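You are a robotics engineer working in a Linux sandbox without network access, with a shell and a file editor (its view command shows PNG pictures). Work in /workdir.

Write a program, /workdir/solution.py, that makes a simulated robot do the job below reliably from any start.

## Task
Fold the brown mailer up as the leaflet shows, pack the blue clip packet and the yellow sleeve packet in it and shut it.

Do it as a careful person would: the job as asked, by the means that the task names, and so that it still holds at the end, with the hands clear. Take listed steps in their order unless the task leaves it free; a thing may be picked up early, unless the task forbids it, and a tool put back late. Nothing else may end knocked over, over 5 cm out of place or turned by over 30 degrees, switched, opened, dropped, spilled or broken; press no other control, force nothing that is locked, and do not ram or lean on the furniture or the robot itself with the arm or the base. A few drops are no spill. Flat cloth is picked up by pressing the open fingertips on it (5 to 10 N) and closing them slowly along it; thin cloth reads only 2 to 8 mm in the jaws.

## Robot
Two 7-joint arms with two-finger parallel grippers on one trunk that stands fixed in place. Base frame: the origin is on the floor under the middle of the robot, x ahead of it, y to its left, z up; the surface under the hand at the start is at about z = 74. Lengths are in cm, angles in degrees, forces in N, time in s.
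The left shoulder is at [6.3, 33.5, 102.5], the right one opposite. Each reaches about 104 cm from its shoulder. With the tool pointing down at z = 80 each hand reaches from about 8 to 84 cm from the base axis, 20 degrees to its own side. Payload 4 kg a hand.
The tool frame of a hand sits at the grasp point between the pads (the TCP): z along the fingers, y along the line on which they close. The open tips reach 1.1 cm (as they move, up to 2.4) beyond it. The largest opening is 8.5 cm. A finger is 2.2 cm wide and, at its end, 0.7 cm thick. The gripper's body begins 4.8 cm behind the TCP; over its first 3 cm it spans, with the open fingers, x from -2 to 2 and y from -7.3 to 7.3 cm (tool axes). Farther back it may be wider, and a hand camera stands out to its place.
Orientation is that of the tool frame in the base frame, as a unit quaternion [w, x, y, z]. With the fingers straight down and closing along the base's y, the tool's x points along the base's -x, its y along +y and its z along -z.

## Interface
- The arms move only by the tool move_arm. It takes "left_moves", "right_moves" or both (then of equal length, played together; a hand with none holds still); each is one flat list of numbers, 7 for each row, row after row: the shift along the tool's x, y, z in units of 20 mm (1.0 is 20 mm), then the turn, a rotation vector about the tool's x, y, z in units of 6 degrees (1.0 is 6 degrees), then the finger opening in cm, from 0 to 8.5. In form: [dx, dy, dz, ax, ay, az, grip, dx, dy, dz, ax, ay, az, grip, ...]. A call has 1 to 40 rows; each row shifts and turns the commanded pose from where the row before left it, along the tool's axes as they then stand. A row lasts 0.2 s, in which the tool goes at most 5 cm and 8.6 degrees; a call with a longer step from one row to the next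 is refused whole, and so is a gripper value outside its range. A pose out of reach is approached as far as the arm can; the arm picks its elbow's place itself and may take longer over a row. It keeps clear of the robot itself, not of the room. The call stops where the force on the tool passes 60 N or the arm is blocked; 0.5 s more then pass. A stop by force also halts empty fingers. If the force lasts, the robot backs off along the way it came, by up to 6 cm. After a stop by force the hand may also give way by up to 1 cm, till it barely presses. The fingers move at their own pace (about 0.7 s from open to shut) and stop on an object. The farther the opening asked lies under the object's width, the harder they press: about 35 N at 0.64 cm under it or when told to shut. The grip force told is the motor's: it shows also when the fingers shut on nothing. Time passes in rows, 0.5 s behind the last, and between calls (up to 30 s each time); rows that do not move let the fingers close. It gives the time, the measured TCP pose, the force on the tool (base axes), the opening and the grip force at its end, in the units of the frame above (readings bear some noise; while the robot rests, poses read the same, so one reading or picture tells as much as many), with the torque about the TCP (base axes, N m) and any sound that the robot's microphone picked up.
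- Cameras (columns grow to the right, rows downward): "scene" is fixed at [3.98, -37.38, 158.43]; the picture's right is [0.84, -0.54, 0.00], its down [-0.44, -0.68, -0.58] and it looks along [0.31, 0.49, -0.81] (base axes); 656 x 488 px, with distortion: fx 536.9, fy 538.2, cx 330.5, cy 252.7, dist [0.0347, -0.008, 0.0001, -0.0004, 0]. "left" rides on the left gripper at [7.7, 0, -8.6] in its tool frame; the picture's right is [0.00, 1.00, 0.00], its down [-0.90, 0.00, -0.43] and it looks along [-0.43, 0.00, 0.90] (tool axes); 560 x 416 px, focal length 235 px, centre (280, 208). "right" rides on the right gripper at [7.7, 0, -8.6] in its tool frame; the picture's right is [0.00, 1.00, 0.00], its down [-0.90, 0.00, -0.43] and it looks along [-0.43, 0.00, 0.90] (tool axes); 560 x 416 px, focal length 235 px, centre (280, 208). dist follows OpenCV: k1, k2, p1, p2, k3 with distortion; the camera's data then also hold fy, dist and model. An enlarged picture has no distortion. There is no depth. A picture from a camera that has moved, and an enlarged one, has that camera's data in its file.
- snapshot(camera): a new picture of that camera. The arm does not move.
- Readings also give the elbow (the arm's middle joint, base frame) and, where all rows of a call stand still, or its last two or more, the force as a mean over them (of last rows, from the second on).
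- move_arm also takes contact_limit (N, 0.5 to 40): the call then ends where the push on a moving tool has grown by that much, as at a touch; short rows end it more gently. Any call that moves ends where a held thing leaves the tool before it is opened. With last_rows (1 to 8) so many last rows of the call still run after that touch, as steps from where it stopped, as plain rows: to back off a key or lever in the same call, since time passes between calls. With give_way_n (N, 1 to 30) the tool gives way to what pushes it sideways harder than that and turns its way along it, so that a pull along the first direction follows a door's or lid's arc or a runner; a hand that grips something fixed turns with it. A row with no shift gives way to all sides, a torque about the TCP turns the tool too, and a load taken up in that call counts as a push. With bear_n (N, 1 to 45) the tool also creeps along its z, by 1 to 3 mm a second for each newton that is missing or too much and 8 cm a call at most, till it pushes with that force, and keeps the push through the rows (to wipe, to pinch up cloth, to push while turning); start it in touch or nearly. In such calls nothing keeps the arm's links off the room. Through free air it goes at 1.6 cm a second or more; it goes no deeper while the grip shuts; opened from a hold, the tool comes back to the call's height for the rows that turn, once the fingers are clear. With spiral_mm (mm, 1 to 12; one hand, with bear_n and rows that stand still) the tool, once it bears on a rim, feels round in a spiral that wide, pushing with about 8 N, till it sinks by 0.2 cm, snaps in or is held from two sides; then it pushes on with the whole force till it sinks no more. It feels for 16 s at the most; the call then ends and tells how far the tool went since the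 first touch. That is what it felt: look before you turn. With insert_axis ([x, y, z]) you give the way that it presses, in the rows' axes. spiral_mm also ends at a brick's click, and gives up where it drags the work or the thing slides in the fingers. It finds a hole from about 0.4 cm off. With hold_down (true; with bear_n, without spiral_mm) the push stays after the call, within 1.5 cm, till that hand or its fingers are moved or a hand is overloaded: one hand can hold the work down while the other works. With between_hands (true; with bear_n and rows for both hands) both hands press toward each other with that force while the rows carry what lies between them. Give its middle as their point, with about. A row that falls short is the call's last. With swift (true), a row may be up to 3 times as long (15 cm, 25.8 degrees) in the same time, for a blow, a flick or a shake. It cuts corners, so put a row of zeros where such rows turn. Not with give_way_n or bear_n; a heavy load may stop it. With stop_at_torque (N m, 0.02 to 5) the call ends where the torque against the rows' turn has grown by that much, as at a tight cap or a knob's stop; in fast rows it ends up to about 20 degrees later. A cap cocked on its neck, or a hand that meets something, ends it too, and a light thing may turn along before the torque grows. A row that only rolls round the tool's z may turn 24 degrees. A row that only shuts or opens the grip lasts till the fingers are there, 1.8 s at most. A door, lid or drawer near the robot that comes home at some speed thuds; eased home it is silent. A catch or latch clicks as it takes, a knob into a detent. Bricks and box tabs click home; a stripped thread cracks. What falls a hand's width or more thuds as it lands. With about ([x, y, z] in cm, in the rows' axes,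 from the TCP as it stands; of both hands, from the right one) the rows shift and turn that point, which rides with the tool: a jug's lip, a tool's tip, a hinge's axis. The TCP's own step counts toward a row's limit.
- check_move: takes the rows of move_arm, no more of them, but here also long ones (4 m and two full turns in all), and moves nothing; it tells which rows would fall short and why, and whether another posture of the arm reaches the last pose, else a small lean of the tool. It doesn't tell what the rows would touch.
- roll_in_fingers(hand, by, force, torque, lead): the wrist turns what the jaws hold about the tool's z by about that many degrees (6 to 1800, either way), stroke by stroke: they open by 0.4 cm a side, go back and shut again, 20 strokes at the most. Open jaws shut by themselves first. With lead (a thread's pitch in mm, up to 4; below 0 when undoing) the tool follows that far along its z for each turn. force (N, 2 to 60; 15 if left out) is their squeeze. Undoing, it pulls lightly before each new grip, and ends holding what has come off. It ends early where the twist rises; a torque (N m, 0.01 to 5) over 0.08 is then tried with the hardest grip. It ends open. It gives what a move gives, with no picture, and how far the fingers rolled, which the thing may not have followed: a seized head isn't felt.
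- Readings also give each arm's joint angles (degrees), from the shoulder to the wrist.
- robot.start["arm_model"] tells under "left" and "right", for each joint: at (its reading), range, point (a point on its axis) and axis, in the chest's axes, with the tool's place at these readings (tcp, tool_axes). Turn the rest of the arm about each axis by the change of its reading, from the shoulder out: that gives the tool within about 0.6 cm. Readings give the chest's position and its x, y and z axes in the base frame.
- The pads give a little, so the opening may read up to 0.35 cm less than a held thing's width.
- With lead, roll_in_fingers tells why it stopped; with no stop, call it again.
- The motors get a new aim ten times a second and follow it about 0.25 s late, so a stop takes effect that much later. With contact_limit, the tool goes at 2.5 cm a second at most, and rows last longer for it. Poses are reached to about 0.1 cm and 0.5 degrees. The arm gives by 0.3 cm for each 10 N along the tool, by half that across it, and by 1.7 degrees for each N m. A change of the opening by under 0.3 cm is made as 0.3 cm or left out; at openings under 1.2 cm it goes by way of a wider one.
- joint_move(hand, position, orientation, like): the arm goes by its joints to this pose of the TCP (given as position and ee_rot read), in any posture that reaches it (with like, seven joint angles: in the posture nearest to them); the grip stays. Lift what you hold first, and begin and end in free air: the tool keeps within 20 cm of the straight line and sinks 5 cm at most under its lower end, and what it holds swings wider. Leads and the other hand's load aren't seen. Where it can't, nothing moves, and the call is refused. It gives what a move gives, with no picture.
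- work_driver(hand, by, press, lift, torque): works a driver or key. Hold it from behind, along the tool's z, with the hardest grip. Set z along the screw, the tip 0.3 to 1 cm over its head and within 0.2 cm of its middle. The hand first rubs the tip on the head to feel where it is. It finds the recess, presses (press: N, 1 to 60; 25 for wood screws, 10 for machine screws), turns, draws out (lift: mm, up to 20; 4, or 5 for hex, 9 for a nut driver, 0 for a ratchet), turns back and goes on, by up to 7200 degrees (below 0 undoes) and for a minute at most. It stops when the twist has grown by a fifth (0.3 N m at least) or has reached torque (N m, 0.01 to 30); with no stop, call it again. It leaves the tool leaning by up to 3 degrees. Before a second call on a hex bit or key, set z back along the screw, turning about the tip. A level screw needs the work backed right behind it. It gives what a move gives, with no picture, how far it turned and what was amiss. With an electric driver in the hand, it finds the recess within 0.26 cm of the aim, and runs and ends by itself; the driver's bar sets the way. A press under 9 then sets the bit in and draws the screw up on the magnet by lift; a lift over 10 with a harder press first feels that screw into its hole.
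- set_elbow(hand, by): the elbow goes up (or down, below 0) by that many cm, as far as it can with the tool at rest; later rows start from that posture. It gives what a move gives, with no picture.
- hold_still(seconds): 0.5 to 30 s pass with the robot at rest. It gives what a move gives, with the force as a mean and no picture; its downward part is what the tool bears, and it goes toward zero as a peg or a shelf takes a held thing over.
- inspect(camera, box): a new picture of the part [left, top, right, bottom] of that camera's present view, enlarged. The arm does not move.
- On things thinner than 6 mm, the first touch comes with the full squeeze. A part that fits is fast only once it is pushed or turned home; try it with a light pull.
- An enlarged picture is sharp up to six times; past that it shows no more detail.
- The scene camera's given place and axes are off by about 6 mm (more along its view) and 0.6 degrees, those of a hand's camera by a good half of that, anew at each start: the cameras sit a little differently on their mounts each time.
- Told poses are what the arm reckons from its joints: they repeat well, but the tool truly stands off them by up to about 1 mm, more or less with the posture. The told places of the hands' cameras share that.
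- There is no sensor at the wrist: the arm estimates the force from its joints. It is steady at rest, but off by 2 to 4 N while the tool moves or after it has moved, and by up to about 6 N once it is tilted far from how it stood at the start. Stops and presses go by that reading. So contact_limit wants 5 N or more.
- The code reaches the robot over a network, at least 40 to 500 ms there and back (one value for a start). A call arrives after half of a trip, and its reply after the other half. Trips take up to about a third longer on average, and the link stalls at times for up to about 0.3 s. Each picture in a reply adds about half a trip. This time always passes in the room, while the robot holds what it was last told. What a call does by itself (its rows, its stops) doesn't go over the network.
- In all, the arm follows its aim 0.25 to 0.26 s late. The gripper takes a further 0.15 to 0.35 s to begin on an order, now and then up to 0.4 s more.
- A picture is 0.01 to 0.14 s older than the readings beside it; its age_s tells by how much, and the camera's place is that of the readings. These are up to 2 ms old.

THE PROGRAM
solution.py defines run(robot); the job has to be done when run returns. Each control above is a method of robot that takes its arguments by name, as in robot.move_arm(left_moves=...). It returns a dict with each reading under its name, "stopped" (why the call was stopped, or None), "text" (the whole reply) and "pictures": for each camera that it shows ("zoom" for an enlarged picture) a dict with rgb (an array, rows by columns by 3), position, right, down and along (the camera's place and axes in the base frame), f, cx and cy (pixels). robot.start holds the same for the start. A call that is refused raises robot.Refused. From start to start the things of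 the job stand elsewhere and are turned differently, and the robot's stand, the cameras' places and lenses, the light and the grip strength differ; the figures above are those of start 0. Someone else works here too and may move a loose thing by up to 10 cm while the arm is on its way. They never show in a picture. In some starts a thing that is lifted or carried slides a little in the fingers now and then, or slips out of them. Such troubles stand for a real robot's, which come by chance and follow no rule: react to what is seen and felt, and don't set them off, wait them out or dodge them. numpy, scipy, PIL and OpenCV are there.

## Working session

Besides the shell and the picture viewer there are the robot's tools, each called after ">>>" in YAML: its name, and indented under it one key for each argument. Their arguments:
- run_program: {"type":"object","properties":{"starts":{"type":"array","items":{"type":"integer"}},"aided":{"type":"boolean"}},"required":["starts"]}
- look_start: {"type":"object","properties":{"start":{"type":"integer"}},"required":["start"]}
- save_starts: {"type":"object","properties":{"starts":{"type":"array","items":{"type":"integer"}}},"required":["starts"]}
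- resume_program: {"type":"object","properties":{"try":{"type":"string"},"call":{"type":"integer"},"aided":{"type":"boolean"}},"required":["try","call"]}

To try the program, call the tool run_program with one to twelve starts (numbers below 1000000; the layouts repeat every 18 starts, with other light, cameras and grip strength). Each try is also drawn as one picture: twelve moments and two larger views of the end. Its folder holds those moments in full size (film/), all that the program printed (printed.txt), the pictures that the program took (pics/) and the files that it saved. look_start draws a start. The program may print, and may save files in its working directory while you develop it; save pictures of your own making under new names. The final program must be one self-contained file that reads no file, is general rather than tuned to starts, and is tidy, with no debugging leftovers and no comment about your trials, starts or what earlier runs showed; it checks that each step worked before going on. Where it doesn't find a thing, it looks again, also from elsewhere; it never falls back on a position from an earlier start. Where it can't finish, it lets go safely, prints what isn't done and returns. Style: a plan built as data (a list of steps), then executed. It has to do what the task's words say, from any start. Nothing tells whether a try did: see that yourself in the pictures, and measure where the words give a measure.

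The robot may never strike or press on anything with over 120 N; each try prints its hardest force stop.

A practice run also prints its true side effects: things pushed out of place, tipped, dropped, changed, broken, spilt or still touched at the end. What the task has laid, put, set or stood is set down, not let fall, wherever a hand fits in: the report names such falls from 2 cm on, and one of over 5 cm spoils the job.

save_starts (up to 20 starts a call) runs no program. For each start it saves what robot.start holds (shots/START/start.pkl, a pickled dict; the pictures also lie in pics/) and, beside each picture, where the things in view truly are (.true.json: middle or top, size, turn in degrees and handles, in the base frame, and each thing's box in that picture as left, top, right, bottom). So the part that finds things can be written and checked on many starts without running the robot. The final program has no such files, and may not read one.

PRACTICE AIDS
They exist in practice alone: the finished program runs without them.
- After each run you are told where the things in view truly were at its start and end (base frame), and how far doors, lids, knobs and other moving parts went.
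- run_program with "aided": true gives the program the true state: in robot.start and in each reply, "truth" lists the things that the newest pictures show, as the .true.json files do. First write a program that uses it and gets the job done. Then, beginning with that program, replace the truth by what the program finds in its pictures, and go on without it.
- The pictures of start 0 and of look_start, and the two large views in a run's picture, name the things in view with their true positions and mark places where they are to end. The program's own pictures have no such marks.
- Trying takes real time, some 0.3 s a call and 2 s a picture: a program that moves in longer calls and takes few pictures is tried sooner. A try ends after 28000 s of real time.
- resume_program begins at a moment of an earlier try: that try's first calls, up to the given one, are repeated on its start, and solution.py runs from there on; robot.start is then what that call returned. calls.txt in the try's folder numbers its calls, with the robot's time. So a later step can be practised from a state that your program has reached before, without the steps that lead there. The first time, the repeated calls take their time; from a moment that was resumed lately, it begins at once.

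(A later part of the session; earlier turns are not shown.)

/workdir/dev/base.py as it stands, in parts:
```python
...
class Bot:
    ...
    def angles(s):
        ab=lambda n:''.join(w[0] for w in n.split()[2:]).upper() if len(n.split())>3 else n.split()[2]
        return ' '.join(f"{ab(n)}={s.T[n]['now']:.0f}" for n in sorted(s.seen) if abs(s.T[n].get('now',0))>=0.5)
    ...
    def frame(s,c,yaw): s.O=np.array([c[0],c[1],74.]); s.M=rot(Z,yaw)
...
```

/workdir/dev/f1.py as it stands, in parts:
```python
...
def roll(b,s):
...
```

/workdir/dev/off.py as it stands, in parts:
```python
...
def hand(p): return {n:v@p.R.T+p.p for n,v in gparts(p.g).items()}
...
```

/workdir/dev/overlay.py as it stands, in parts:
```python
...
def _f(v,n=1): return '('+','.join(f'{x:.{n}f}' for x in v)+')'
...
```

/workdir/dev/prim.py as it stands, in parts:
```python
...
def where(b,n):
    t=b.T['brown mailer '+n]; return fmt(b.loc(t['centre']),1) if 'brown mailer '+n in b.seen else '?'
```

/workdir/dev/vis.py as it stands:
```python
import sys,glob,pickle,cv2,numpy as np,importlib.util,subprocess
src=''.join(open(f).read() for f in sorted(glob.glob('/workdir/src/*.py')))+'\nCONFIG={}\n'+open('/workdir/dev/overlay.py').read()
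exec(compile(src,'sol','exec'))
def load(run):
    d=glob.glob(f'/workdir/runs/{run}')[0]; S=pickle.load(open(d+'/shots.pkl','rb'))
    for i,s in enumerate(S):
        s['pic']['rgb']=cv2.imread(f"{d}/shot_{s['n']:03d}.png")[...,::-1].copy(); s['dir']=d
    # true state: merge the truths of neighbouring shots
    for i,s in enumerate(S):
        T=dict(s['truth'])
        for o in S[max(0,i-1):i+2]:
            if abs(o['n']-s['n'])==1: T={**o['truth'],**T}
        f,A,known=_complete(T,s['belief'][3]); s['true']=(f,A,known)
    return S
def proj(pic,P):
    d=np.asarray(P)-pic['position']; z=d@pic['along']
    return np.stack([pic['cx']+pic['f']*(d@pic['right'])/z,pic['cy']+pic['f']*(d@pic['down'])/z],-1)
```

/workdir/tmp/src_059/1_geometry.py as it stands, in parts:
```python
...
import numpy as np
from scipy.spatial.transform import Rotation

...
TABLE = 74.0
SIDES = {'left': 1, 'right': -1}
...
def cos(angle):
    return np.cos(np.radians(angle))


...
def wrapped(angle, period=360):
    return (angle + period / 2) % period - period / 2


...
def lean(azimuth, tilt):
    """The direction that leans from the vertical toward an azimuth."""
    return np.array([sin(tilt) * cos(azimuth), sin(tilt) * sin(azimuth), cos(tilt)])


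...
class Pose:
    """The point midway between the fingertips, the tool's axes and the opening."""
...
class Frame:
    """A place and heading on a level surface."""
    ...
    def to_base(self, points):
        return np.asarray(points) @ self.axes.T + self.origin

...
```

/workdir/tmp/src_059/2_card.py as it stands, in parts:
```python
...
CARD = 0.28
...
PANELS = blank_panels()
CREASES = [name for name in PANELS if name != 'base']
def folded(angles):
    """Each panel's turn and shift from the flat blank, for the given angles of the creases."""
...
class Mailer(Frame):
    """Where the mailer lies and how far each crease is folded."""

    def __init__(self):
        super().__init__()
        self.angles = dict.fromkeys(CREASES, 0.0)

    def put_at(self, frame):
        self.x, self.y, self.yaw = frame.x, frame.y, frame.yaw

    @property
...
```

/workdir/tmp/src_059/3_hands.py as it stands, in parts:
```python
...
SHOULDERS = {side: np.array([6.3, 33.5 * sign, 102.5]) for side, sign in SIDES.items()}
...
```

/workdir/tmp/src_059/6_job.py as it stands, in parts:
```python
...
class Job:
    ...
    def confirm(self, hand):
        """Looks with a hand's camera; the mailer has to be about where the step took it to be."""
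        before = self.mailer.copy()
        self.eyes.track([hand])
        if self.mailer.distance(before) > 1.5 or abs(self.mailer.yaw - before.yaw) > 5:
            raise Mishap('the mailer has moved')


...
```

View /workdir/tmp/m.png

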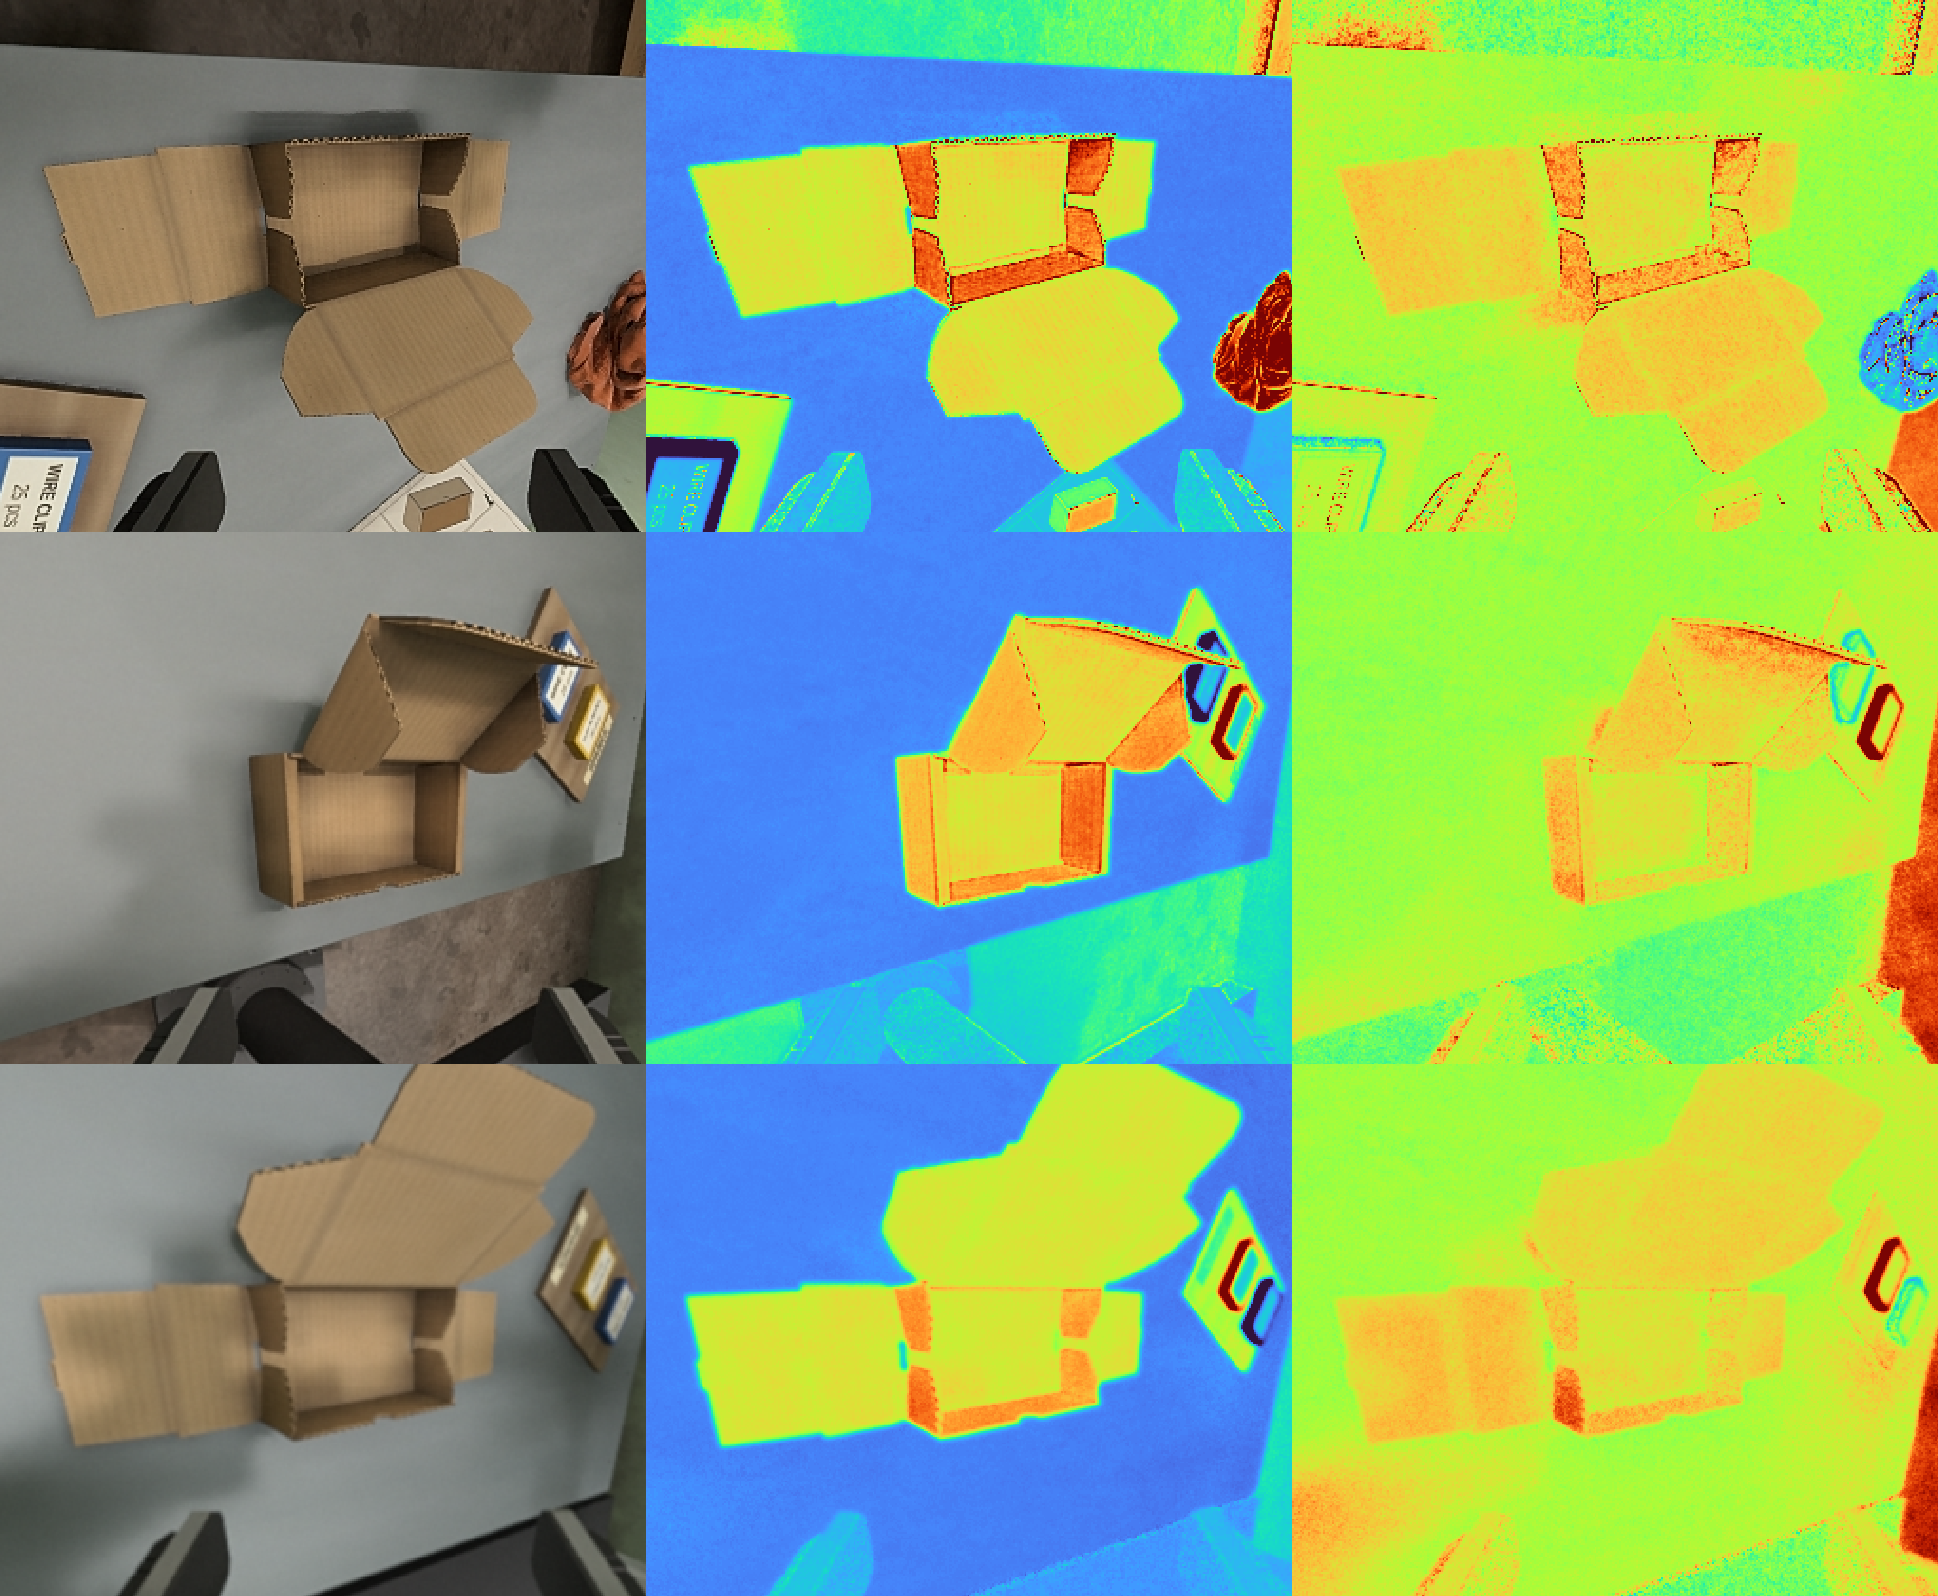

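```bash
cd /workdir; python3 - <<'E'
import pickle,json
for i in range(18):
    s=pickle.load(open(f'shots/{i}/start.pkl','rb'))
    print(i,[(k,v['rgb'].shape[:2],round(v['f']),v.get('dist'),v.get('model')) for k,v in s['pictures'].items()], [round(x) for x in s['left_position']],[round(x) for x in s['right_position']])
for i in range(18):
    j=json.load(open(f'shots/{i}/pics/000_scene.true.json')); j=j['things'] if isinstance(j,dict) else j
    print(i,[(t['name'][:9],[round(c) for c in t.get('centre',t.get('top'))[:2]],round(t.get('yaw',0))) for t in j if not t['name'].startswith('brown')])
E
grep -n "def \|^[A-Z]" dev/off.py | head -40; sed -n '/def gripper/,/^def /p' dev/off.py | head -40
```

```text
0 [('scene', (488, 656), 537, array([ 0.0347, -0.008 ,  0.0001, -0.0004,  0.    ]), 'radial'), ('right', (416, 560), 235, None, None), ('left', (416, 560), 235, None, None)] [53, 33, 100] [51, -19, 103]
1 [('scene', (488, 656), 529, array([ 0.0347, -0.008 ,  0.0001, -0.0004,  0.    ]), 'radial'), ('right', (416, 560), 235, None, None), ('left', (416, 560), 235, None, None)] [49, 24, 103] [51, -19, 104]
2 [('scene', (488, 656), 484, array([ 0.0347, -0.008 ,  0.0001, -0.0004,  0.    ]), 'radial'), ('right', (416, 560), 235, None, None), ('left', (416, 560), 235, None, None)] [46, 28, 108] [53, -13, 101]
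3 [('scene', (488, 656), 452, array([ 0.0347, -0.008 ,  0.0001, -0.0004,  0.    ]), 'radial'), ('right', (416, 560), 235, None, None), ('left', (416, 560), 235, None, None)] [48, 25, 101] [51, -18, 98]
4 [('scene', (488, 656), 459, array([ 0.0347, -0.008 ,  0.0001, -0.0004,  0.    ]), 'radial'), ('right', (416, 560), 235, None, None), ('left', (416, 560), 235, None, None)] [51, 36, 99] [43, -17, 107]
5 [('scene', (488, 656), 548, array([ 0.0347, -0.008 ,  0.0001, -0.0004,  0.    ]), 'radial'), ('right', (416, 560), 235, None, None), ('left', (416, 560), 235, None, None)] [45, 9, 108] [46, -29, 103]
6 [('scene', (488, 656), 659, array([ 0.0347, -0.008 ,  0.0001, -0.0004,  0.    ]), 'radial'), ('right', (416, 560), 235, None, None), ('left', (416, 560), 235, None, None)] [49, 23, 104] [52, -17, 103]
7 [('scene', (488, 656), 578, array([ 0.0347, -0.008 ,  0.0001, -0.0004,  0.    ]), 'radial'), ('right', (416, 560), 235, None, None), ('left', (416, 560), 235, None, None)] [55, 32, 100] [49, -23, 100]
8 [('scene', (488, 656), 666, array([ 0.0347, -0.008 ,  0.0001, -0.0004,  0.    ]), 'radial'), ('right', (416, 560), 235, None, None), ('left', (416, 560), 235, None, None)] [55, 31, 99] [52, -16, 99]
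9 [('scene', (488, 656), 511, array([ 0.0347, -0.008 ,  0.0001, -0.0004,  0.    ]), 'radial'), ('right', (416, 560), 235, None, None), ('left', (416, 560), 235, None, None)] [49, 39, 105] [53, -11, 97]
10 [('scene', (488, 656), 666, array([ 0.0347, -0.008 ,  0.0001, -0.0004,  0.    ]), 'radial'), ('right', (416, 560), 235, None, None), ('left', (416, 560), 235, None, None)] [53, 34, 100] [51, -19, 99]
11 [('scene', (488, 656), 654, array([ 0.0347, -0.008 ,  0.0001, -0.0004,  0.    ]), 'radial'), ('right', (416, 560), 235, None, None), ('left', (416, 560), 235, None, None)] [50, 37, 98] [52, -15, 104]
12 [('scene', (488, 656), 627, array([ 0.0347, -0.008 ,  0.0001, -0.0004,  0.    ]), 'radial'), ('right', (416, 560), 235, None, None), ('left', (416, 560), 235, None, None)] [47, 27, 106] [50, -22, 101]
13 [('scene', (488, 656), 666, array([ 0.0347, -0.008 ,  0.0001, -0.0004,  0.    ]), 'radial'), ('right', (416, 560), 235, None, None), ('left', (416, 560), 235, None, None)] [55, 30, 98] [42, -19, 107]
14 [('scene', (488, 656), 493, array([ 0.0347, -0.008 ,  0.0001, -0.0004,  0.    ]), 'radial'), ('right', (416, 560), 235, None, None), ('left', (416, 560), 235, None, None)] [43, 16, 105] [47, -28, 107]
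15 [('scene', (488, 656), 619, array([ 0.0347, -0.008 ,  0.0001, -0.0004,  0.    ]), 'radial'), ('right', (416, 560), 235, None, None), ('left', (416, 560), 235, None, None)] [51, 20, 104] [52, -16, 98]
16 [('scene', (488, 656), 556, array([ 0.0347, -0.008 ,  0.0001, -0.0004,  0.    ]), 'radial'), ('right', (416, 560), 235, None, None), ('left', (416, 560), 235, None, None)] [47, 27, 107] [53, -13, 100]
17 [('scene', (488, 656), 599, array([ 0.0347, -0.008 ,  0.0001, -0.0004,  0.    ]), 'radial'), ('right', (416, 560), 235, None, None), ('left', (416, 560), 235, None, None)] [48, 26, 100] [52, -17, 104]
0 [('blue clip', [33, -24], 140), ('yellow sl', [39, -17], 140), ('spares wo', [37, -20], 140), ('mailer le', [74, 10], -95)]
1 [('blue clip', [48, -19], 65), ('yellow sl', [56, -22], 65), ('spares wo', [53, -21], 65)]
2 [('blue clip', [50, -26], 154), ('yellow sl', [54, -18], 154), ('spares wo', [52, -21], 154)]
3 [('blue clip', [37, -16], 18), ('yellow sl', [39, -24], 18), ('spares wo', [38, -21], 18)]
4 [('blue clip', [48, -16], 6), ('yellow sl', [49, -25], 6), ('spares wo', [49, -22], 6)]
5 [('blue clip', [43, -27], 32), ('yellow sl', [48, -34], 32), ('spares wo', [46, -31], 32)]
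6 [('blue clip', [53, -19], -158), ('yellow sl', [50, -11], -158), ('spares wo', [51, -14], -158)]
7 [('blue clip', [68, -14], -30), ('yellow sl', [64, -22], -30), ('spares wo', [65, -19], -30)]
8 [('blue clip', [51, -24], -131), ('yellow sl', [44, -18], -131), ('spares wo', [47, -20], -131)]
9 [('blue clip', [42, -17], 107), ('yellow sl', [50, -15], 107), ('spares wo', [47, -16], 107)]
10 [('blue clip', [46, -18], -109), ('yellow sl', [37, -15], -109), ('spares wo', [41, -16], -109)]
11 [('blue clip', [58, -5], -61), ('yellow sl', [50, -10], -61), ('spares wo', [54, -8], -61)]
12 [('blue clip', [54, -20], -54), ('yellow sl', [47, -25], -54), ('spares wo', [50, -23], -54), ('mailer le', [74, 21], -79)]
13 [('blue clip', [47, -24], -123), ('yellow sl', [39, -19], -123), ('spares wo', [42, -21], -123)]
14 [('blue clip', [52, -22], 59), ('yellow sl', [59, -26], 59), ('spares wo', [56, -24], 59)]
15 [('blue clip', [47, -26], 165), ('yellow sl', [50, -17], 165), ('spares wo', [49, -20], 165), ('mailer le', [76, 16], -95)]
16 [('blue clip', [30, -15], 93), ('yellow sl', [39, -14], 93), ('spares wo', [35, -15], 93), ('mailer le', [78, 7], -94)]
17 [('blue clip', [40, -21], 78), ('yellow sl', [49, -22], 78), ('spares wo', [45, -22], 78), ('mailer le', [75, -3], -93)]
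7:def prism(yz,x): return np.array([(a,y,z) for y,z in yz for a in (-x,x)])
8:def cyl(r,z0,z1): return np.array([(r*cs(a),r*sn(a),z) for a in range(0,360,30) for z in (z0,z1)])
9:def gparts(g):
20:def hand(p): return {n:v@p.R.T+p.p for n,v in gparts(p.g).items()}
21:def card(angles,R0=np.eye(3),t0=np.zeros(3)):
27:def sep(A,B):
33:def clear(A,B,lim=1.0):
36:def low(A): return min((a[:,2].min(),n) for n,a in A.items())
37:def draw(groups,az,el,c=(0,0,6),s=9,W=420,H=340,txt=''):
50:CARD,LC,RC=(90,150,200),(220,140,90),(110,200,110)
52:def fk(h,q):
58:STD={'left':[-25,25,-55,85,20,80,-30],'right':[-10,30,-46,80,22,78,142]}
59:def ik(h,p,q0):
61:    def f(q):
64:def pose(t,back,cam,g=0,q=(0,0,0)):
66:def scene(tag,ang,L=None,R=None,tilt=0,views=((90,5),(200,35)),c=(0,0,7),s=9):
73:def sheet(ims,cols=4):
76:def track(h,poses,O=(36,22),yaw=12,q=None):
```

```bash
cd /workdir; sed -n 7,20p dev/off.py; python3 - <<'E'
import cv2
a=cv2.imread('runs/059_start25/shot_022.png'); b=cv2.imread('runs/059_start25/shot_262.png')
import numpy as np
o=[]
for im in(a,b):
    im=np.clip(im*1.8,0,255).astype(np.uint8)[208:]; im=cv2.resize(im,None,fx=1.7,fy=1.7)
    for x in range(0,560,40): cv2.line(im,(int(x*1.7),0),(int(x*1.7),400),(0,255,255),1); cv2.putText(im,str(x),(int(x*1.7)+2,12),0,.4,(0,0,255),1)
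    for y in range(240,416,40): cv2.line(im,(0,int((y-208)*1.7)),(999,int((y-208)*1.7)),(0,255,255),1); cv2.putText(im,str(y),(2,int((y-208)*1.7)-2),0,.4,(0,0,255),1)
    o.append(im)
cv2.imwrite('tmp/m.png',np.vstack(o))
E
```

```text
def prism(yz,x): return np.array([(a,y,z) for y,z in yz for a in (-x,x)])
def cyl(r,z0,z1): return np.array([(r*cs(a),r*sn(a),z) for a in range(0,360,30) for z in (z0,z1)])
def gparts(g):
    e=reach(g); h=g/2; o={}; k=6+1.3*g/8.5
    for s,n in((1,'+'),(-1,'-')):
        m=np.array([1,s,1])
        o['pad'+n]=prism([(h,e),(h+.7,e),(h+.7,e-3.75),(h,e-3.75)],1.1)*m
        o['fol'+n]=prism([(h+.1,e-3.75),(h+1.0,e-3.2),(h+3,e-4.7),(h+3,e-5.7),(h+.1,e-5.2)],1.35)*m
        o['spr'+n]=prism([(h+.15,e-4.1),(h+1.3,e-4.1),(1.9,-8.3),(.7,-8.3)],1.95)*m
        o['knu'+n]=prism([(h+2,e-5),(h+3,e-5),(k,-6.5-g/4),(k,-8.5-g/4),(3,-9.5)],1.35)*m
    o['palm']=np.vstack([prism([(3,-6.6),(-3,-6.6)],1.9),cyl(3.9,-8.5,-14)]); o['wrist']=cyl(4.6,-14,-34)
    o['cam']=np.array([(x,y,z) for x in(6.2,9.4) for y in(-1.7,1.7) for z in(-8,-12)]); o['vis']=np.array([(x,y,z) for x in(3,8) for y in(-4.5,4.5) for z in(-14,-18)])
    return o
def hand(p): return {n:v@p.R.T+p.p for n,v in gparts(p.g).items()}
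```

View /workdir/tmp/m.png

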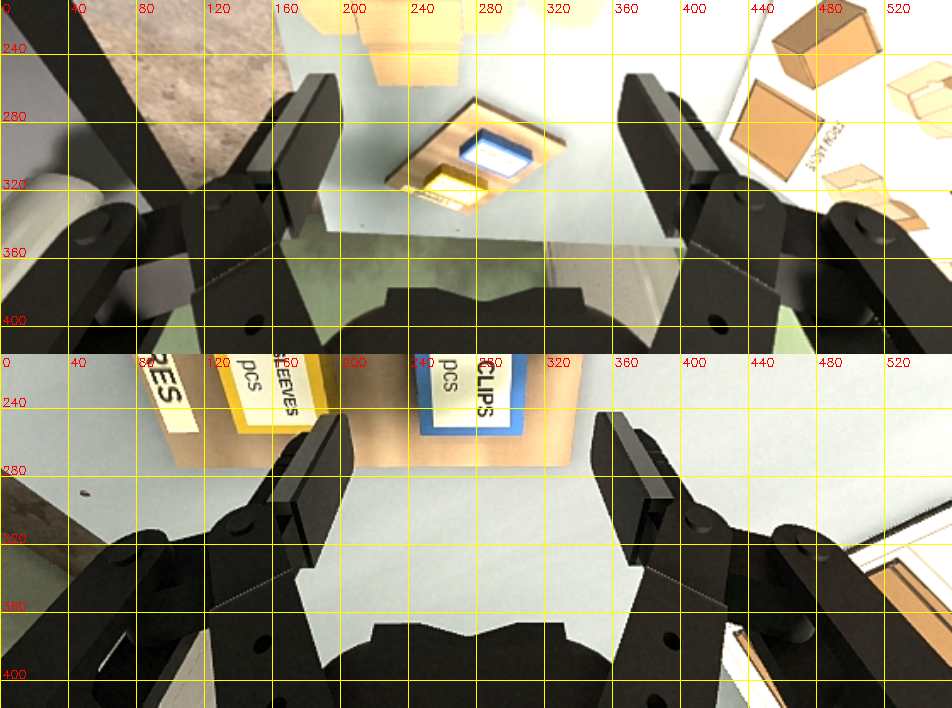

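```bash
cd /workdir; git status >/dev/null 2>&1
python3 - <<'E'
import re
p='/workdir/src/2_card.py'; s=open(p).read()
s=s.replace('''    def __init__(self):
        super().__init__()
        self.angles = dict.fromkeys(CREASES, 0.0)

    def put_at(self, frame):
        self.x, self.y, self.yaw = frame.x, frame.y, frame.yaw
''','''    def __init__(self, x=0.0, y=0.0, yaw=0.0, angles=()):
        super().__init__(x, y, yaw)
        self.angles = {**dict.fromkeys(CREASES, 0.0), **dict(angles)}

    def put_at(self, frame):
        self.x, self.y, self.yaw = frame.x, frame.y, frame.yaw

    def copy(self, changes=()):
        return Mailer(self.x, self.y, self.yaw, {**self.angles, **dict(changes)})
''')
open(p,'w').write(s)
E
rm src/4_eyes.py; cat > src/4a_views.py <<'E'


# ---------------------------------------------------------------------------------------------------
# Pictures

FINGERS_IN_PICTURE = np.array([(280, 230), (280, 135), (210, 95), (160, 95), (112, 28), (62, 28), (62, 72), (88, 137),
                               (75, 150)])


def arm_spheres(hand):
    """Spheres in the base frame that cover a hand and its forearm."""
    pose = hand.measured()
    spheres = [((0, side * y, z), radius) for side in (-1, 1) for y, z, radius in (
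        (pose.grip / 2 + 0.4, -1, 1.7), (pose.grip / 2 + 0.8, -3, 2), (pose.grip / 2 + 1.5, -5.5, 2.6), (4.5, -9, 3.6))]
    spheres += [((0, 0, -12), 5.5), ((7.7, 0, -12), 3.5), ((5, 0, -18), 6), ((-7, 0, -14), 4)]
    spheres += [((0, 0, z), 5.5) for z in range(-17, -34, -4)]
    return ([(pose.tip + pose.axes @ centre, radius) for centre, radius in spheres]
            + [(centre, 7) for centre in np.linspace(pose.wrist, hand.reading('elbow'), 9)])


class View:
    """A picture with its camera.

    Things are told apart by two colour ratios, which shadows hardly change. Both are counted from the table's.
    """

    def __init__(self, picture, camera, mount=np.zeros(6), hidden=()):
        self.camera, self.f, self.centre = camera, picture['f'], np.array([picture['cx'], picture['cy']])
        self.told = np.array(picture['position']), np.column_stack([picture[a] for a in ('right', 'down', 'along')])
        self.remount(mount)
        rgb = picture['rgb']
        if 'dist' in picture:
            lens = np.array([[self.f, 0, picture['cx']], [0, picture['fy'], picture['cy']], [0, 0, 1]])
            plain = np.array([[self.f, 0, picture['cx']], [0, self.f, picture['cy']], [0, 0, 1]])
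            rgb = cv2.undistort(rgb, lens, np.array(picture['dist']), None, plain)
        self.clear = np.ones(rgb.shape[:2], np.uint8)
        if camera in SIDES:
            self.hide(np.vstack([FINGERS_IN_PICTURE, FINGERS_IN_PICTURE[::-1] * [-1, 1]]) + self.centre)
        for centre, radius in hidden:
            if (centre - self.eye) @ self.axes[:, 2] > radius + 1:
                around = np.array([lean(azimuth, tilt) for azimuth in range(0, 360, 30) for tilt in range(15, 180, 30)])
                self.hide(cv2.convexHull(self.project(centre + radius * around)))
        red, green, blue = cv2.split(np.log(cv2.GaussianBlur(rgb.astype(np.float32), (0, 0), 0.6) + 4))
        table = np.mgrid[20:80:2, -36:44:2, TABLE:TABLE + 1].reshape(3, -1).T
        table = table[(self.read(self.clear, table) > 0) & (self.read(green, table) > np.log(50))]
        warmth, greenness = red - blue, 2 * green - red - blue
        tints = self.read(warmth, table)
        levels = np.arange(-0.5, 0.25, 0.01)
        tint = levels[np.argmax([np.sum(abs(tints - level) < 0.03) for level in levels])]
        self.light, self.warmth = green, warmth - tint
        self.greenness = greenness - np.median(self.read(greenness, table[abs(tints - tint) < 0.03]))
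        self.brown = np.clip(self.warmth / 0.5, 0, 1) * np.clip((0.4 - abs(self.greenness - 0.1)) / 0.15, 0, 1)

    def remount(self, mount):
        """Corrects the told place of the camera by a shift and a turn in its own axes."""
        eye, axes = self.told
        self.eye, self.axes = eye + axes @ mount[:3], axes @ Rotation.from_rotvec(np.radians(mount[3:])).as_matrix()

    def hide(self, pixels):
        cv2.fillPoly(self.clear, [np.round(pixels).astype(np.int32)], 0)

    def project(self, points):
        seen = (points - self.eye) @ self.axes
        pixels = self.centre + self.f * seen[..., :2] / np.maximum(seen[..., 2:], 0.1)
        return np.clip(pixels, -3000, 3000).astype(np.float32)

    def read(self, picture, points):
        """A map's values where points are seen; 0 outside the picture."""
        pixels = self.project(points)
        values = map_coordinates(picture, np.moveaxis(pixels[..., ::-1], -1, 0), order=1, output=np.float32)
        return values

    @property
    def votes(self):
        """For each pixel: +1 for card, -1 for anything else, 0 where it is hidden."""
        return np.clip(5 * self.brown - 3.3, -1, 1) * self.clear


def best_frame(views, maps, points, around, reach, turn):
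    """The frame within a reach and a turn of another at which its points fall on the highest values of the maps."""
    for cell in (2.0, 0.7):
        steps = np.arange(-round(reach / cell), round(reach / cell) + 1) * cell
        shifts = np.array([(x, y, 0) for x in steps for y in steps])
        found = []
        for yaw in around.yaw + np.arange(-round(turn / cell / 4), round(turn / cell / 4) + 1) * cell * 4:
            placed = Frame(around.x, around.y, yaw, around.z).to_base(points) + shifts[:, None]
            total = sum(view.read(values, placed).mean(1) for view, values in zip(views, maps))
            found.append((total.max(), *shifts[total.argmax(), :2], yaw))
        total, x, y, yaw = max(found)
        around, reach, turn = Frame(around.x + x, around.y + y, wrapped(yaw), around.z), cell, cell * 4
    return around, total
E
cat > src/4b_fit.py <<'E'


# ---------------------------------------------------------------------------------------------------
# Fitting the mailer to pictures

def rim_samples(spacing=0.7):
    """Points along all outlines of the flat blank: place, direction of the edge, way out of the panel, panel."""
    samples = []
    for index, panel in enumerate(PANELS.values()):
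        corners = np.array([(u, v, CARD / 2) for u, v in panel.outline])
        sense = np.sign(cv2.contourArea(corners[:, :2].astype(np.float32), True))
        for first, second in zip(corners, np.roll(corners, -1, 0)):
            count = max(1, round(np.linalg.norm(second - first) / spacing))
            stride = (second - first) / count
            samples += [(first + stride * (i + 0.5), stride, sense * np.cross(stride, Z), index) for i in range(count)]
    return map(np.array, zip(*samples))


def panel_chart():
    """Which panel each square mm of the flat blank belongs to."""
    chart = np.full((600, 600), 255, np.uint8)
    for index, panel in enumerate(PANELS.values()):
        cv2.fillPoly(chart, [np.round(np.array(panel.outline) * 10 + 300).astype(np.int32)], index)
    return chart


def hangs_on(name, crease):
    return name == crease or name != 'base' and hangs_on(PANELS[name].parent, crease)


RIM_POINTS, RIM_STRIDES, RIM_OUTWARD, RIM_PANELS = rim_samples()
CHART = panel_chart()
MOVED_BY = {crease: np.array([hangs_on(name, crease) for name in PANELS]) for crease in CREASES}
Edges = namedtuple('Edges', 'points across pixel length panels outline')


class Shape:
    """The panels of a mailer in the base frame."""

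    def __init__(self, mailer):
        axes, shifts = zip(*folded(mailer.angles).values())
        self.axes, self.shifts = mailer.axes @ np.array(axes), mailer.to_base(shifts)

    def turned(self, vectors, panels):
        return (self.axes[panels] @ vectors[..., None])[..., 0]

    def placed(self, points, panels):
        return self.turned(points, panels) + self.shifts[panels]

    def first_hits(self, eye, rays):
        """The first panel along each ray, and how far away it is."""
        origins = (eye - self.shifts)[:, None] @ self.axes
        rays = rays @ self.axes
        reach = (CARD / 2 - origins[..., 2]) / (rays[..., 2] + 1e-9)
        u, v = (np.clip((origins[..., i] + reach * rays[..., i]) * 10 + 300.5, 0, 599).astype(int) for i in (0, 1))
        reach[(CHART[v, u] != np.arange(len(PANELS))[:, None]) | (reach < 0)] = np.inf
        return reach.argmin(0), reach.min(0)

    def silhouette(self, view):
        mask = np.zeros_like(view.clear)
        for index, panel in enumerate(PANELS.values()):
            pixels = view.project(self.placed(np.array([(u, v, CARD / 2) for u, v in panel.outline]), index))
            cv2.fillPoly(mask, [np.round(pixels * 8).astype(np.int32)], 1, shift=3)
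        return mask

    def edges(self, view):
        """The edges that a view should show: the outline, and steps and folds within it."""
        points, normals = self.placed(RIM_POINTS, RIM_PANELS), self.axes[RIM_PANELS, :, 2]
        distance = np.linalg.norm(points - view.eye, axis=1)
        rays, pixel = (points - view.eye) / distance[:, None], distance / view.f
        across = np.cross(rays, self.turned(RIM_STRIDES, RIM_PANELS))
        length = np.linalg.norm(across, axis=1) + 1e-9
        across *= (np.sign(dots(across, self.turned(RIM_OUTWARD, RIM_PANELS))) / length)[:, None]
        corners = points + normals * np.sign(dots(across, normals))[:, None] * CARD / 2
        beside, beyond = self.first_hits(view.eye, (corners + across * 0.25 - view.eye) / distance[:, None])
        before = self.first_hits(view.eye, (points - across * 0.05 - view.eye) / distance[:, None])[1]
        outline = np.isinf(beyond)
        marked = (beyond > distance + 1.5) | (abs(dots(normals, self.axes[beside, :, 2])) < cos(35))
        seen = marked & (np.minimum(before, beyond) > distance - 0.8) & (view.read(view.clear, corners) > 0.99)
        return Edges(*(values[seen] for values in (corners, across, pixel, length / pixel, RIM_PANELS, outline)))


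def dots(first, second):
    return np.einsum('...i,...i', first, second)


def edge_signs(view, edges, reach):
    """How much the picture looks like each edge at whole pixels across it, from -reach to reach."""
    offsets = np.arange(-reach - 1, reach + 2)[:, None]
    points = edges.points[:, None] + offsets * (edges.across * edges.pixel[:, None])[:, None]
    brown, warmth, light = (values[:, :-2] - values[:, 2:] for values in
                            (view.read(values, points) for values in (view.brown, view.warmth, view.light)))
    clear = view.read(view.clear, points) > 0.99
    signs = np.where(edges.outline[:, None], brown / 0.4, np.hypot(warmth / 0.15, light / 0.4))
    return signs * (clear[:, :-2] & clear[:, 2:])


def agreement(views, mailer):
    """A score of how well a mailer explains the views, and the share of its outline that they confirm."""
    shape, score, confirmed, whole = Shape(mailer), 0, 0, 1e-9
    for view in views:
        edges = shape.edges(view)
        support = np.clip(edge_signs(view, edges, 1).max(1), 0, 1)
        score += 0.15 * view.votes[shape.silhouette(view) > 0].sum() + edges.length @ (support - 0.4)
        confirmed += edges.length @ (edges.outline * support)
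        whole += edges.length @ edges.outline
    return score, confirmed / whole


def refine(views, start, leeway, mounts=None, reaches=(12, 8, 5, 3, 3, 2)):
    """Pulls a mailer's edges onto those in the views.

    `leeway` gives the creases that may change, and by about how much. `mounts` are fitted too if given.
    """
    mailer, cameras = start.copy(), list(mounts or ())
    spread = np.array([3, 3, 8, *leeway.values(), *[0.35, 0.35, 0.35, 0.4, 0.4, 0.4] * len(cameras)])
    for reach in reaches:
        shape, rows, misses, weights = Shape(mailer), [], [], []
        for view in views:
            edges = shape.edges(view)
            signs = edge_signs(view, edges, reach + 1)
            nearness = np.exp(-0.5 * (np.arange(-reach, reach + 1) / reach) ** 2)
            peaks = (signs[:, 1:-1] >= signs[:, :-2]) & (signs[:, 1:-1] >= signs[:, 2:])
            best = (peaks * np.clip(signs[:, 1:-1], 0, 1.3) * nearness).argmax(1)
            low, top, high = np.take_along_axis(signs, best[:, None] + [0, 1, 2], 1).T
            misses.append(best - reach + np.clip((high - low) / (4 * top - 2 * low - 2 * high + 1e-6), -0.5, 0.5))
            weights.append(edges.length / 10 * np.clip(top - 0.3, 0, 0.7) * np.where(edges.outline, 1, 0.3))

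            def turning(axis, centre):
                return np.radians(dots(np.cross(axis, edges.points - centre), edges.across))

            columns = [edges.across[:, 0], edges.across[:, 1], turning(Z, mailer.origin)]
            for crease in leeway:
                index, panel = list(PANELS).index(crease), PANELS[crease]
                hinge = shape.placed(np.array([*panel.hinge, CARD / 2]), index)
                columns.append(turning(shape.turned(panel.axis, index), hinge) * MOVED_BY[crease][edges.panels])
            for camera in cameras:
                moves = [*(edges.across @ view.axes).T, *(turning(axis, view.eye) for axis in view.axes.T)]
                columns += [-move * (camera == view.camera) for move in moves]
            rows.append(np.column_stack(columns) / edges.pixel[:, None])
        rows, misses, weights = np.vstack(rows), np.concatenate(misses), np.concatenate(weights)
        drift = np.concatenate([[mailer.x - start.x, mailer.y - start.y, mailer.yaw - start.yaw],
                                [mailer.angles[crease] - start.angles[crease] for crease in leeway],
                                *(mounts[camera] for camera in cameras)])
        step = np.zeros(len(spread))
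        for tolerance in (reach, reach / 2, reach / 3, reach / 3):
            trust = weights / (1 + ((misses - rows @ step) / tolerance) ** 2) ** 2
            step = np.linalg.solve(rows.T * trust @ rows + np.diag(spread ** -2.0),
                                   rows.T * trust @ misses - drift / spread ** 2)
        mailer.x, mailer.y, mailer.yaw = step[:3] + [mailer.x, mailer.y, mailer.yaw]
        for crease, change in zip(leeway, step[3:]):
            mailer.angles[crease] += change
        for camera, change in zip(cameras, step[3 + len(leeway):].reshape(-1, 6)):
            mounts[camera] = mounts[camera] + change
        for view in views if mounts else ():
            view.remount(mounts[view.camera])
    return mailer
E
cat > src/4c_eyes.py <<'E'


class Eyes:
    def __init__(self, link, hands, mailer):
        self.link, self.hands, self.mailer = link, hands, mailer
E
sed -i 's/^from scipy.spatial.transform import Rotation/from scipy.ndimage import map_coordinates\nfrom scipy.spatial.transform import Rotation/' src/1_geometry.py
cat >> dev/vis.py <<'E'
class FakeHand:
    def __init__(s,name,p): s.name=name; s.p=Pose(*p)
    def measured(s): return s.p
    def reading(s,w): return (s.p.wrist+SHOULDERS[s.name])/2+[0,10*SIDES[s.name],18]
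def mk(s,mounts=None):
    o='left' if s['cam']=='right' else 'right'
    return View(s['pic'],s['cam'],(mounts or {}).get(s['cam'],np.zeros(6)),arm_spheres(FakeHand(o,s['hands'][o])))
def true(s):
    f,A,_=s['true']; return Mailer(f.x,f.y,f.yaw,A)
def draw(s,v,m,box=(60,0,460,300),k=2.4):
    im=s['pic']['rgb'][...,::-1].copy(); im[v.clear==0]=im[v.clear==0]*.5+np.array([90,0,0])
    im=cv2.resize(im[box[1]:box[3],box[0]:box[2]],None,fx=k,fy=k,interpolation=cv2.INTER_CUBIC)
    e=Shape(m).edges(v)
    for p,o in zip(v.project(e.points),e.outline):
        q=((p-box[:2]+.5)*k-.5)*8; cv2.circle(im,(int(q[0]),int(q[1])),9,(0,0,255) if o else (255,255,0),-1,cv2.LINE_AA,3)
    cv2.putText(im,str(s['n']),(5,20),0,.7,(0,255,255),2); return im
def sheet(ims,c=2):
    while len(ims)%c: ims.append(ims[0]*0)
    cv2.imwrite('/workdir/tmp/m.png',np.vstack([np.hstack(ims[i:i+c]) for i in range(0,len(ims),c)]))
def calib(S):
    C=[s for s in S if s['step']=='adjust the cameras']; V=[mk(s) for s in C]; mounts={k:np.zeros(6) for k in SIDES}
    m=refine(V,true(C[0]),{},mounts,(12,8,5,3,3,2,2,2)); return m,mounts,C,V
E
cat > tmp/c3.py <<'E'
exec(open('/workdir/dev/vis.py').read())
import time
for st in (18,19,20,23,25,27,34,29):
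    S=load(f'059_start{st}'); t=time.time()
    m,mounts,C,V=calib(S); T=true(C[0])
    print(st,_f([m.x-T.x,m.y-T.y,m.yaw-T.yaw],2),{k:_f(v,2) for k,v in mounts.items()},agreement(V,m),round(time.time()-t,2))
    if st==25:
        ims=[draw(C[3],V[3],m,(80,0,480,300))]
        for n in(131,145,259):
            s=[s for s in S if s['n']==n][0]; ims.append(draw(s,mk(s,mounts),true(s)))
        sheet(ims)
E
python3 tmp/c3.py
```

```text
18 (-0.03,0.03,0.09) {'left': '(0.28,-0.14,0.07,0.05,0.21,0.05)', 'right': '(-0.31,-0.35,0.37,-0.12,0.24,-0.17)'} (np.float64(42428.0788884927), np.float64(0.972147221188145)) 0.24
19 (0.07,0.08,0.14) {'left': '(0.05,0.28,0.91,-0.14,-0.04,-0.04)', 'right': '(-0.01,-0.11,0.85,-0.27,0.22,0.35)'} (np.float64(44214.67241548268), np.float64(0.9875463113269831)) 0.24
20 (-0.03,0.03,0.18) {'left': '(0.04,0.11,-0.14,-0.34,0.27,-0.05)', 'right': '(-0.04,0.01,0.10,-0.04,0.30,-0.27)'} (np.float64(42049.29894748917), np.float64(0.9808241352070597)) 0.21
23 (-0.05,0.01,0.08) {'left': '(0.21,0.10,-0.06,-0.07,0.13,-0.01)', 'right': '(-0.03,-0.05,0.06,-0.17,0.28,0.05)'} (np.float64(41962.712280211716), np.float64(0.9829331077267185)) 0.21
25 (0.04,-0.05,0.05) {'left': '(-0.09,-0.13,-0.09,-0.02,0.04,0.07)', 'right': '(0.06,0.05,-0.23,-0.04,0.11,0.47)'} (np.float64(41916.68867327269), np.float64(0.9841690483494328)) 0.21
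27 (0.01,-0.02,0.06) {'left': '(-0.10,0.10,0.36,-0.20,0.05,0.18)', 'right': '(0.12,0.15,-0.15,-0.21,0.34,0.04)'} (np.float64(42426.77130265012), np.float64(0.9798757092445909)) 0.24
34 (0.01,-0.05,0.02) {'left': '(0.14,0.01,0.24,-0.13,0.07,-0.31)', 'right': '(0.13,-0.14,0.31,0.03,0.08,-0.15)'} (np.float64(42712.41785775364), np.float64(0.9858002216767324)) 0.2
29 (0.02,0.01,0.24) {'left': '(0.22,0.01,0.29,-0.03,-0.09,0.10)', 'right': '(0.30,0.13,-0.43,0.04,0.52,0.24)'} (np.float64(42017.35609089402), np.float64(0.9806261176100526)) 0.23
```

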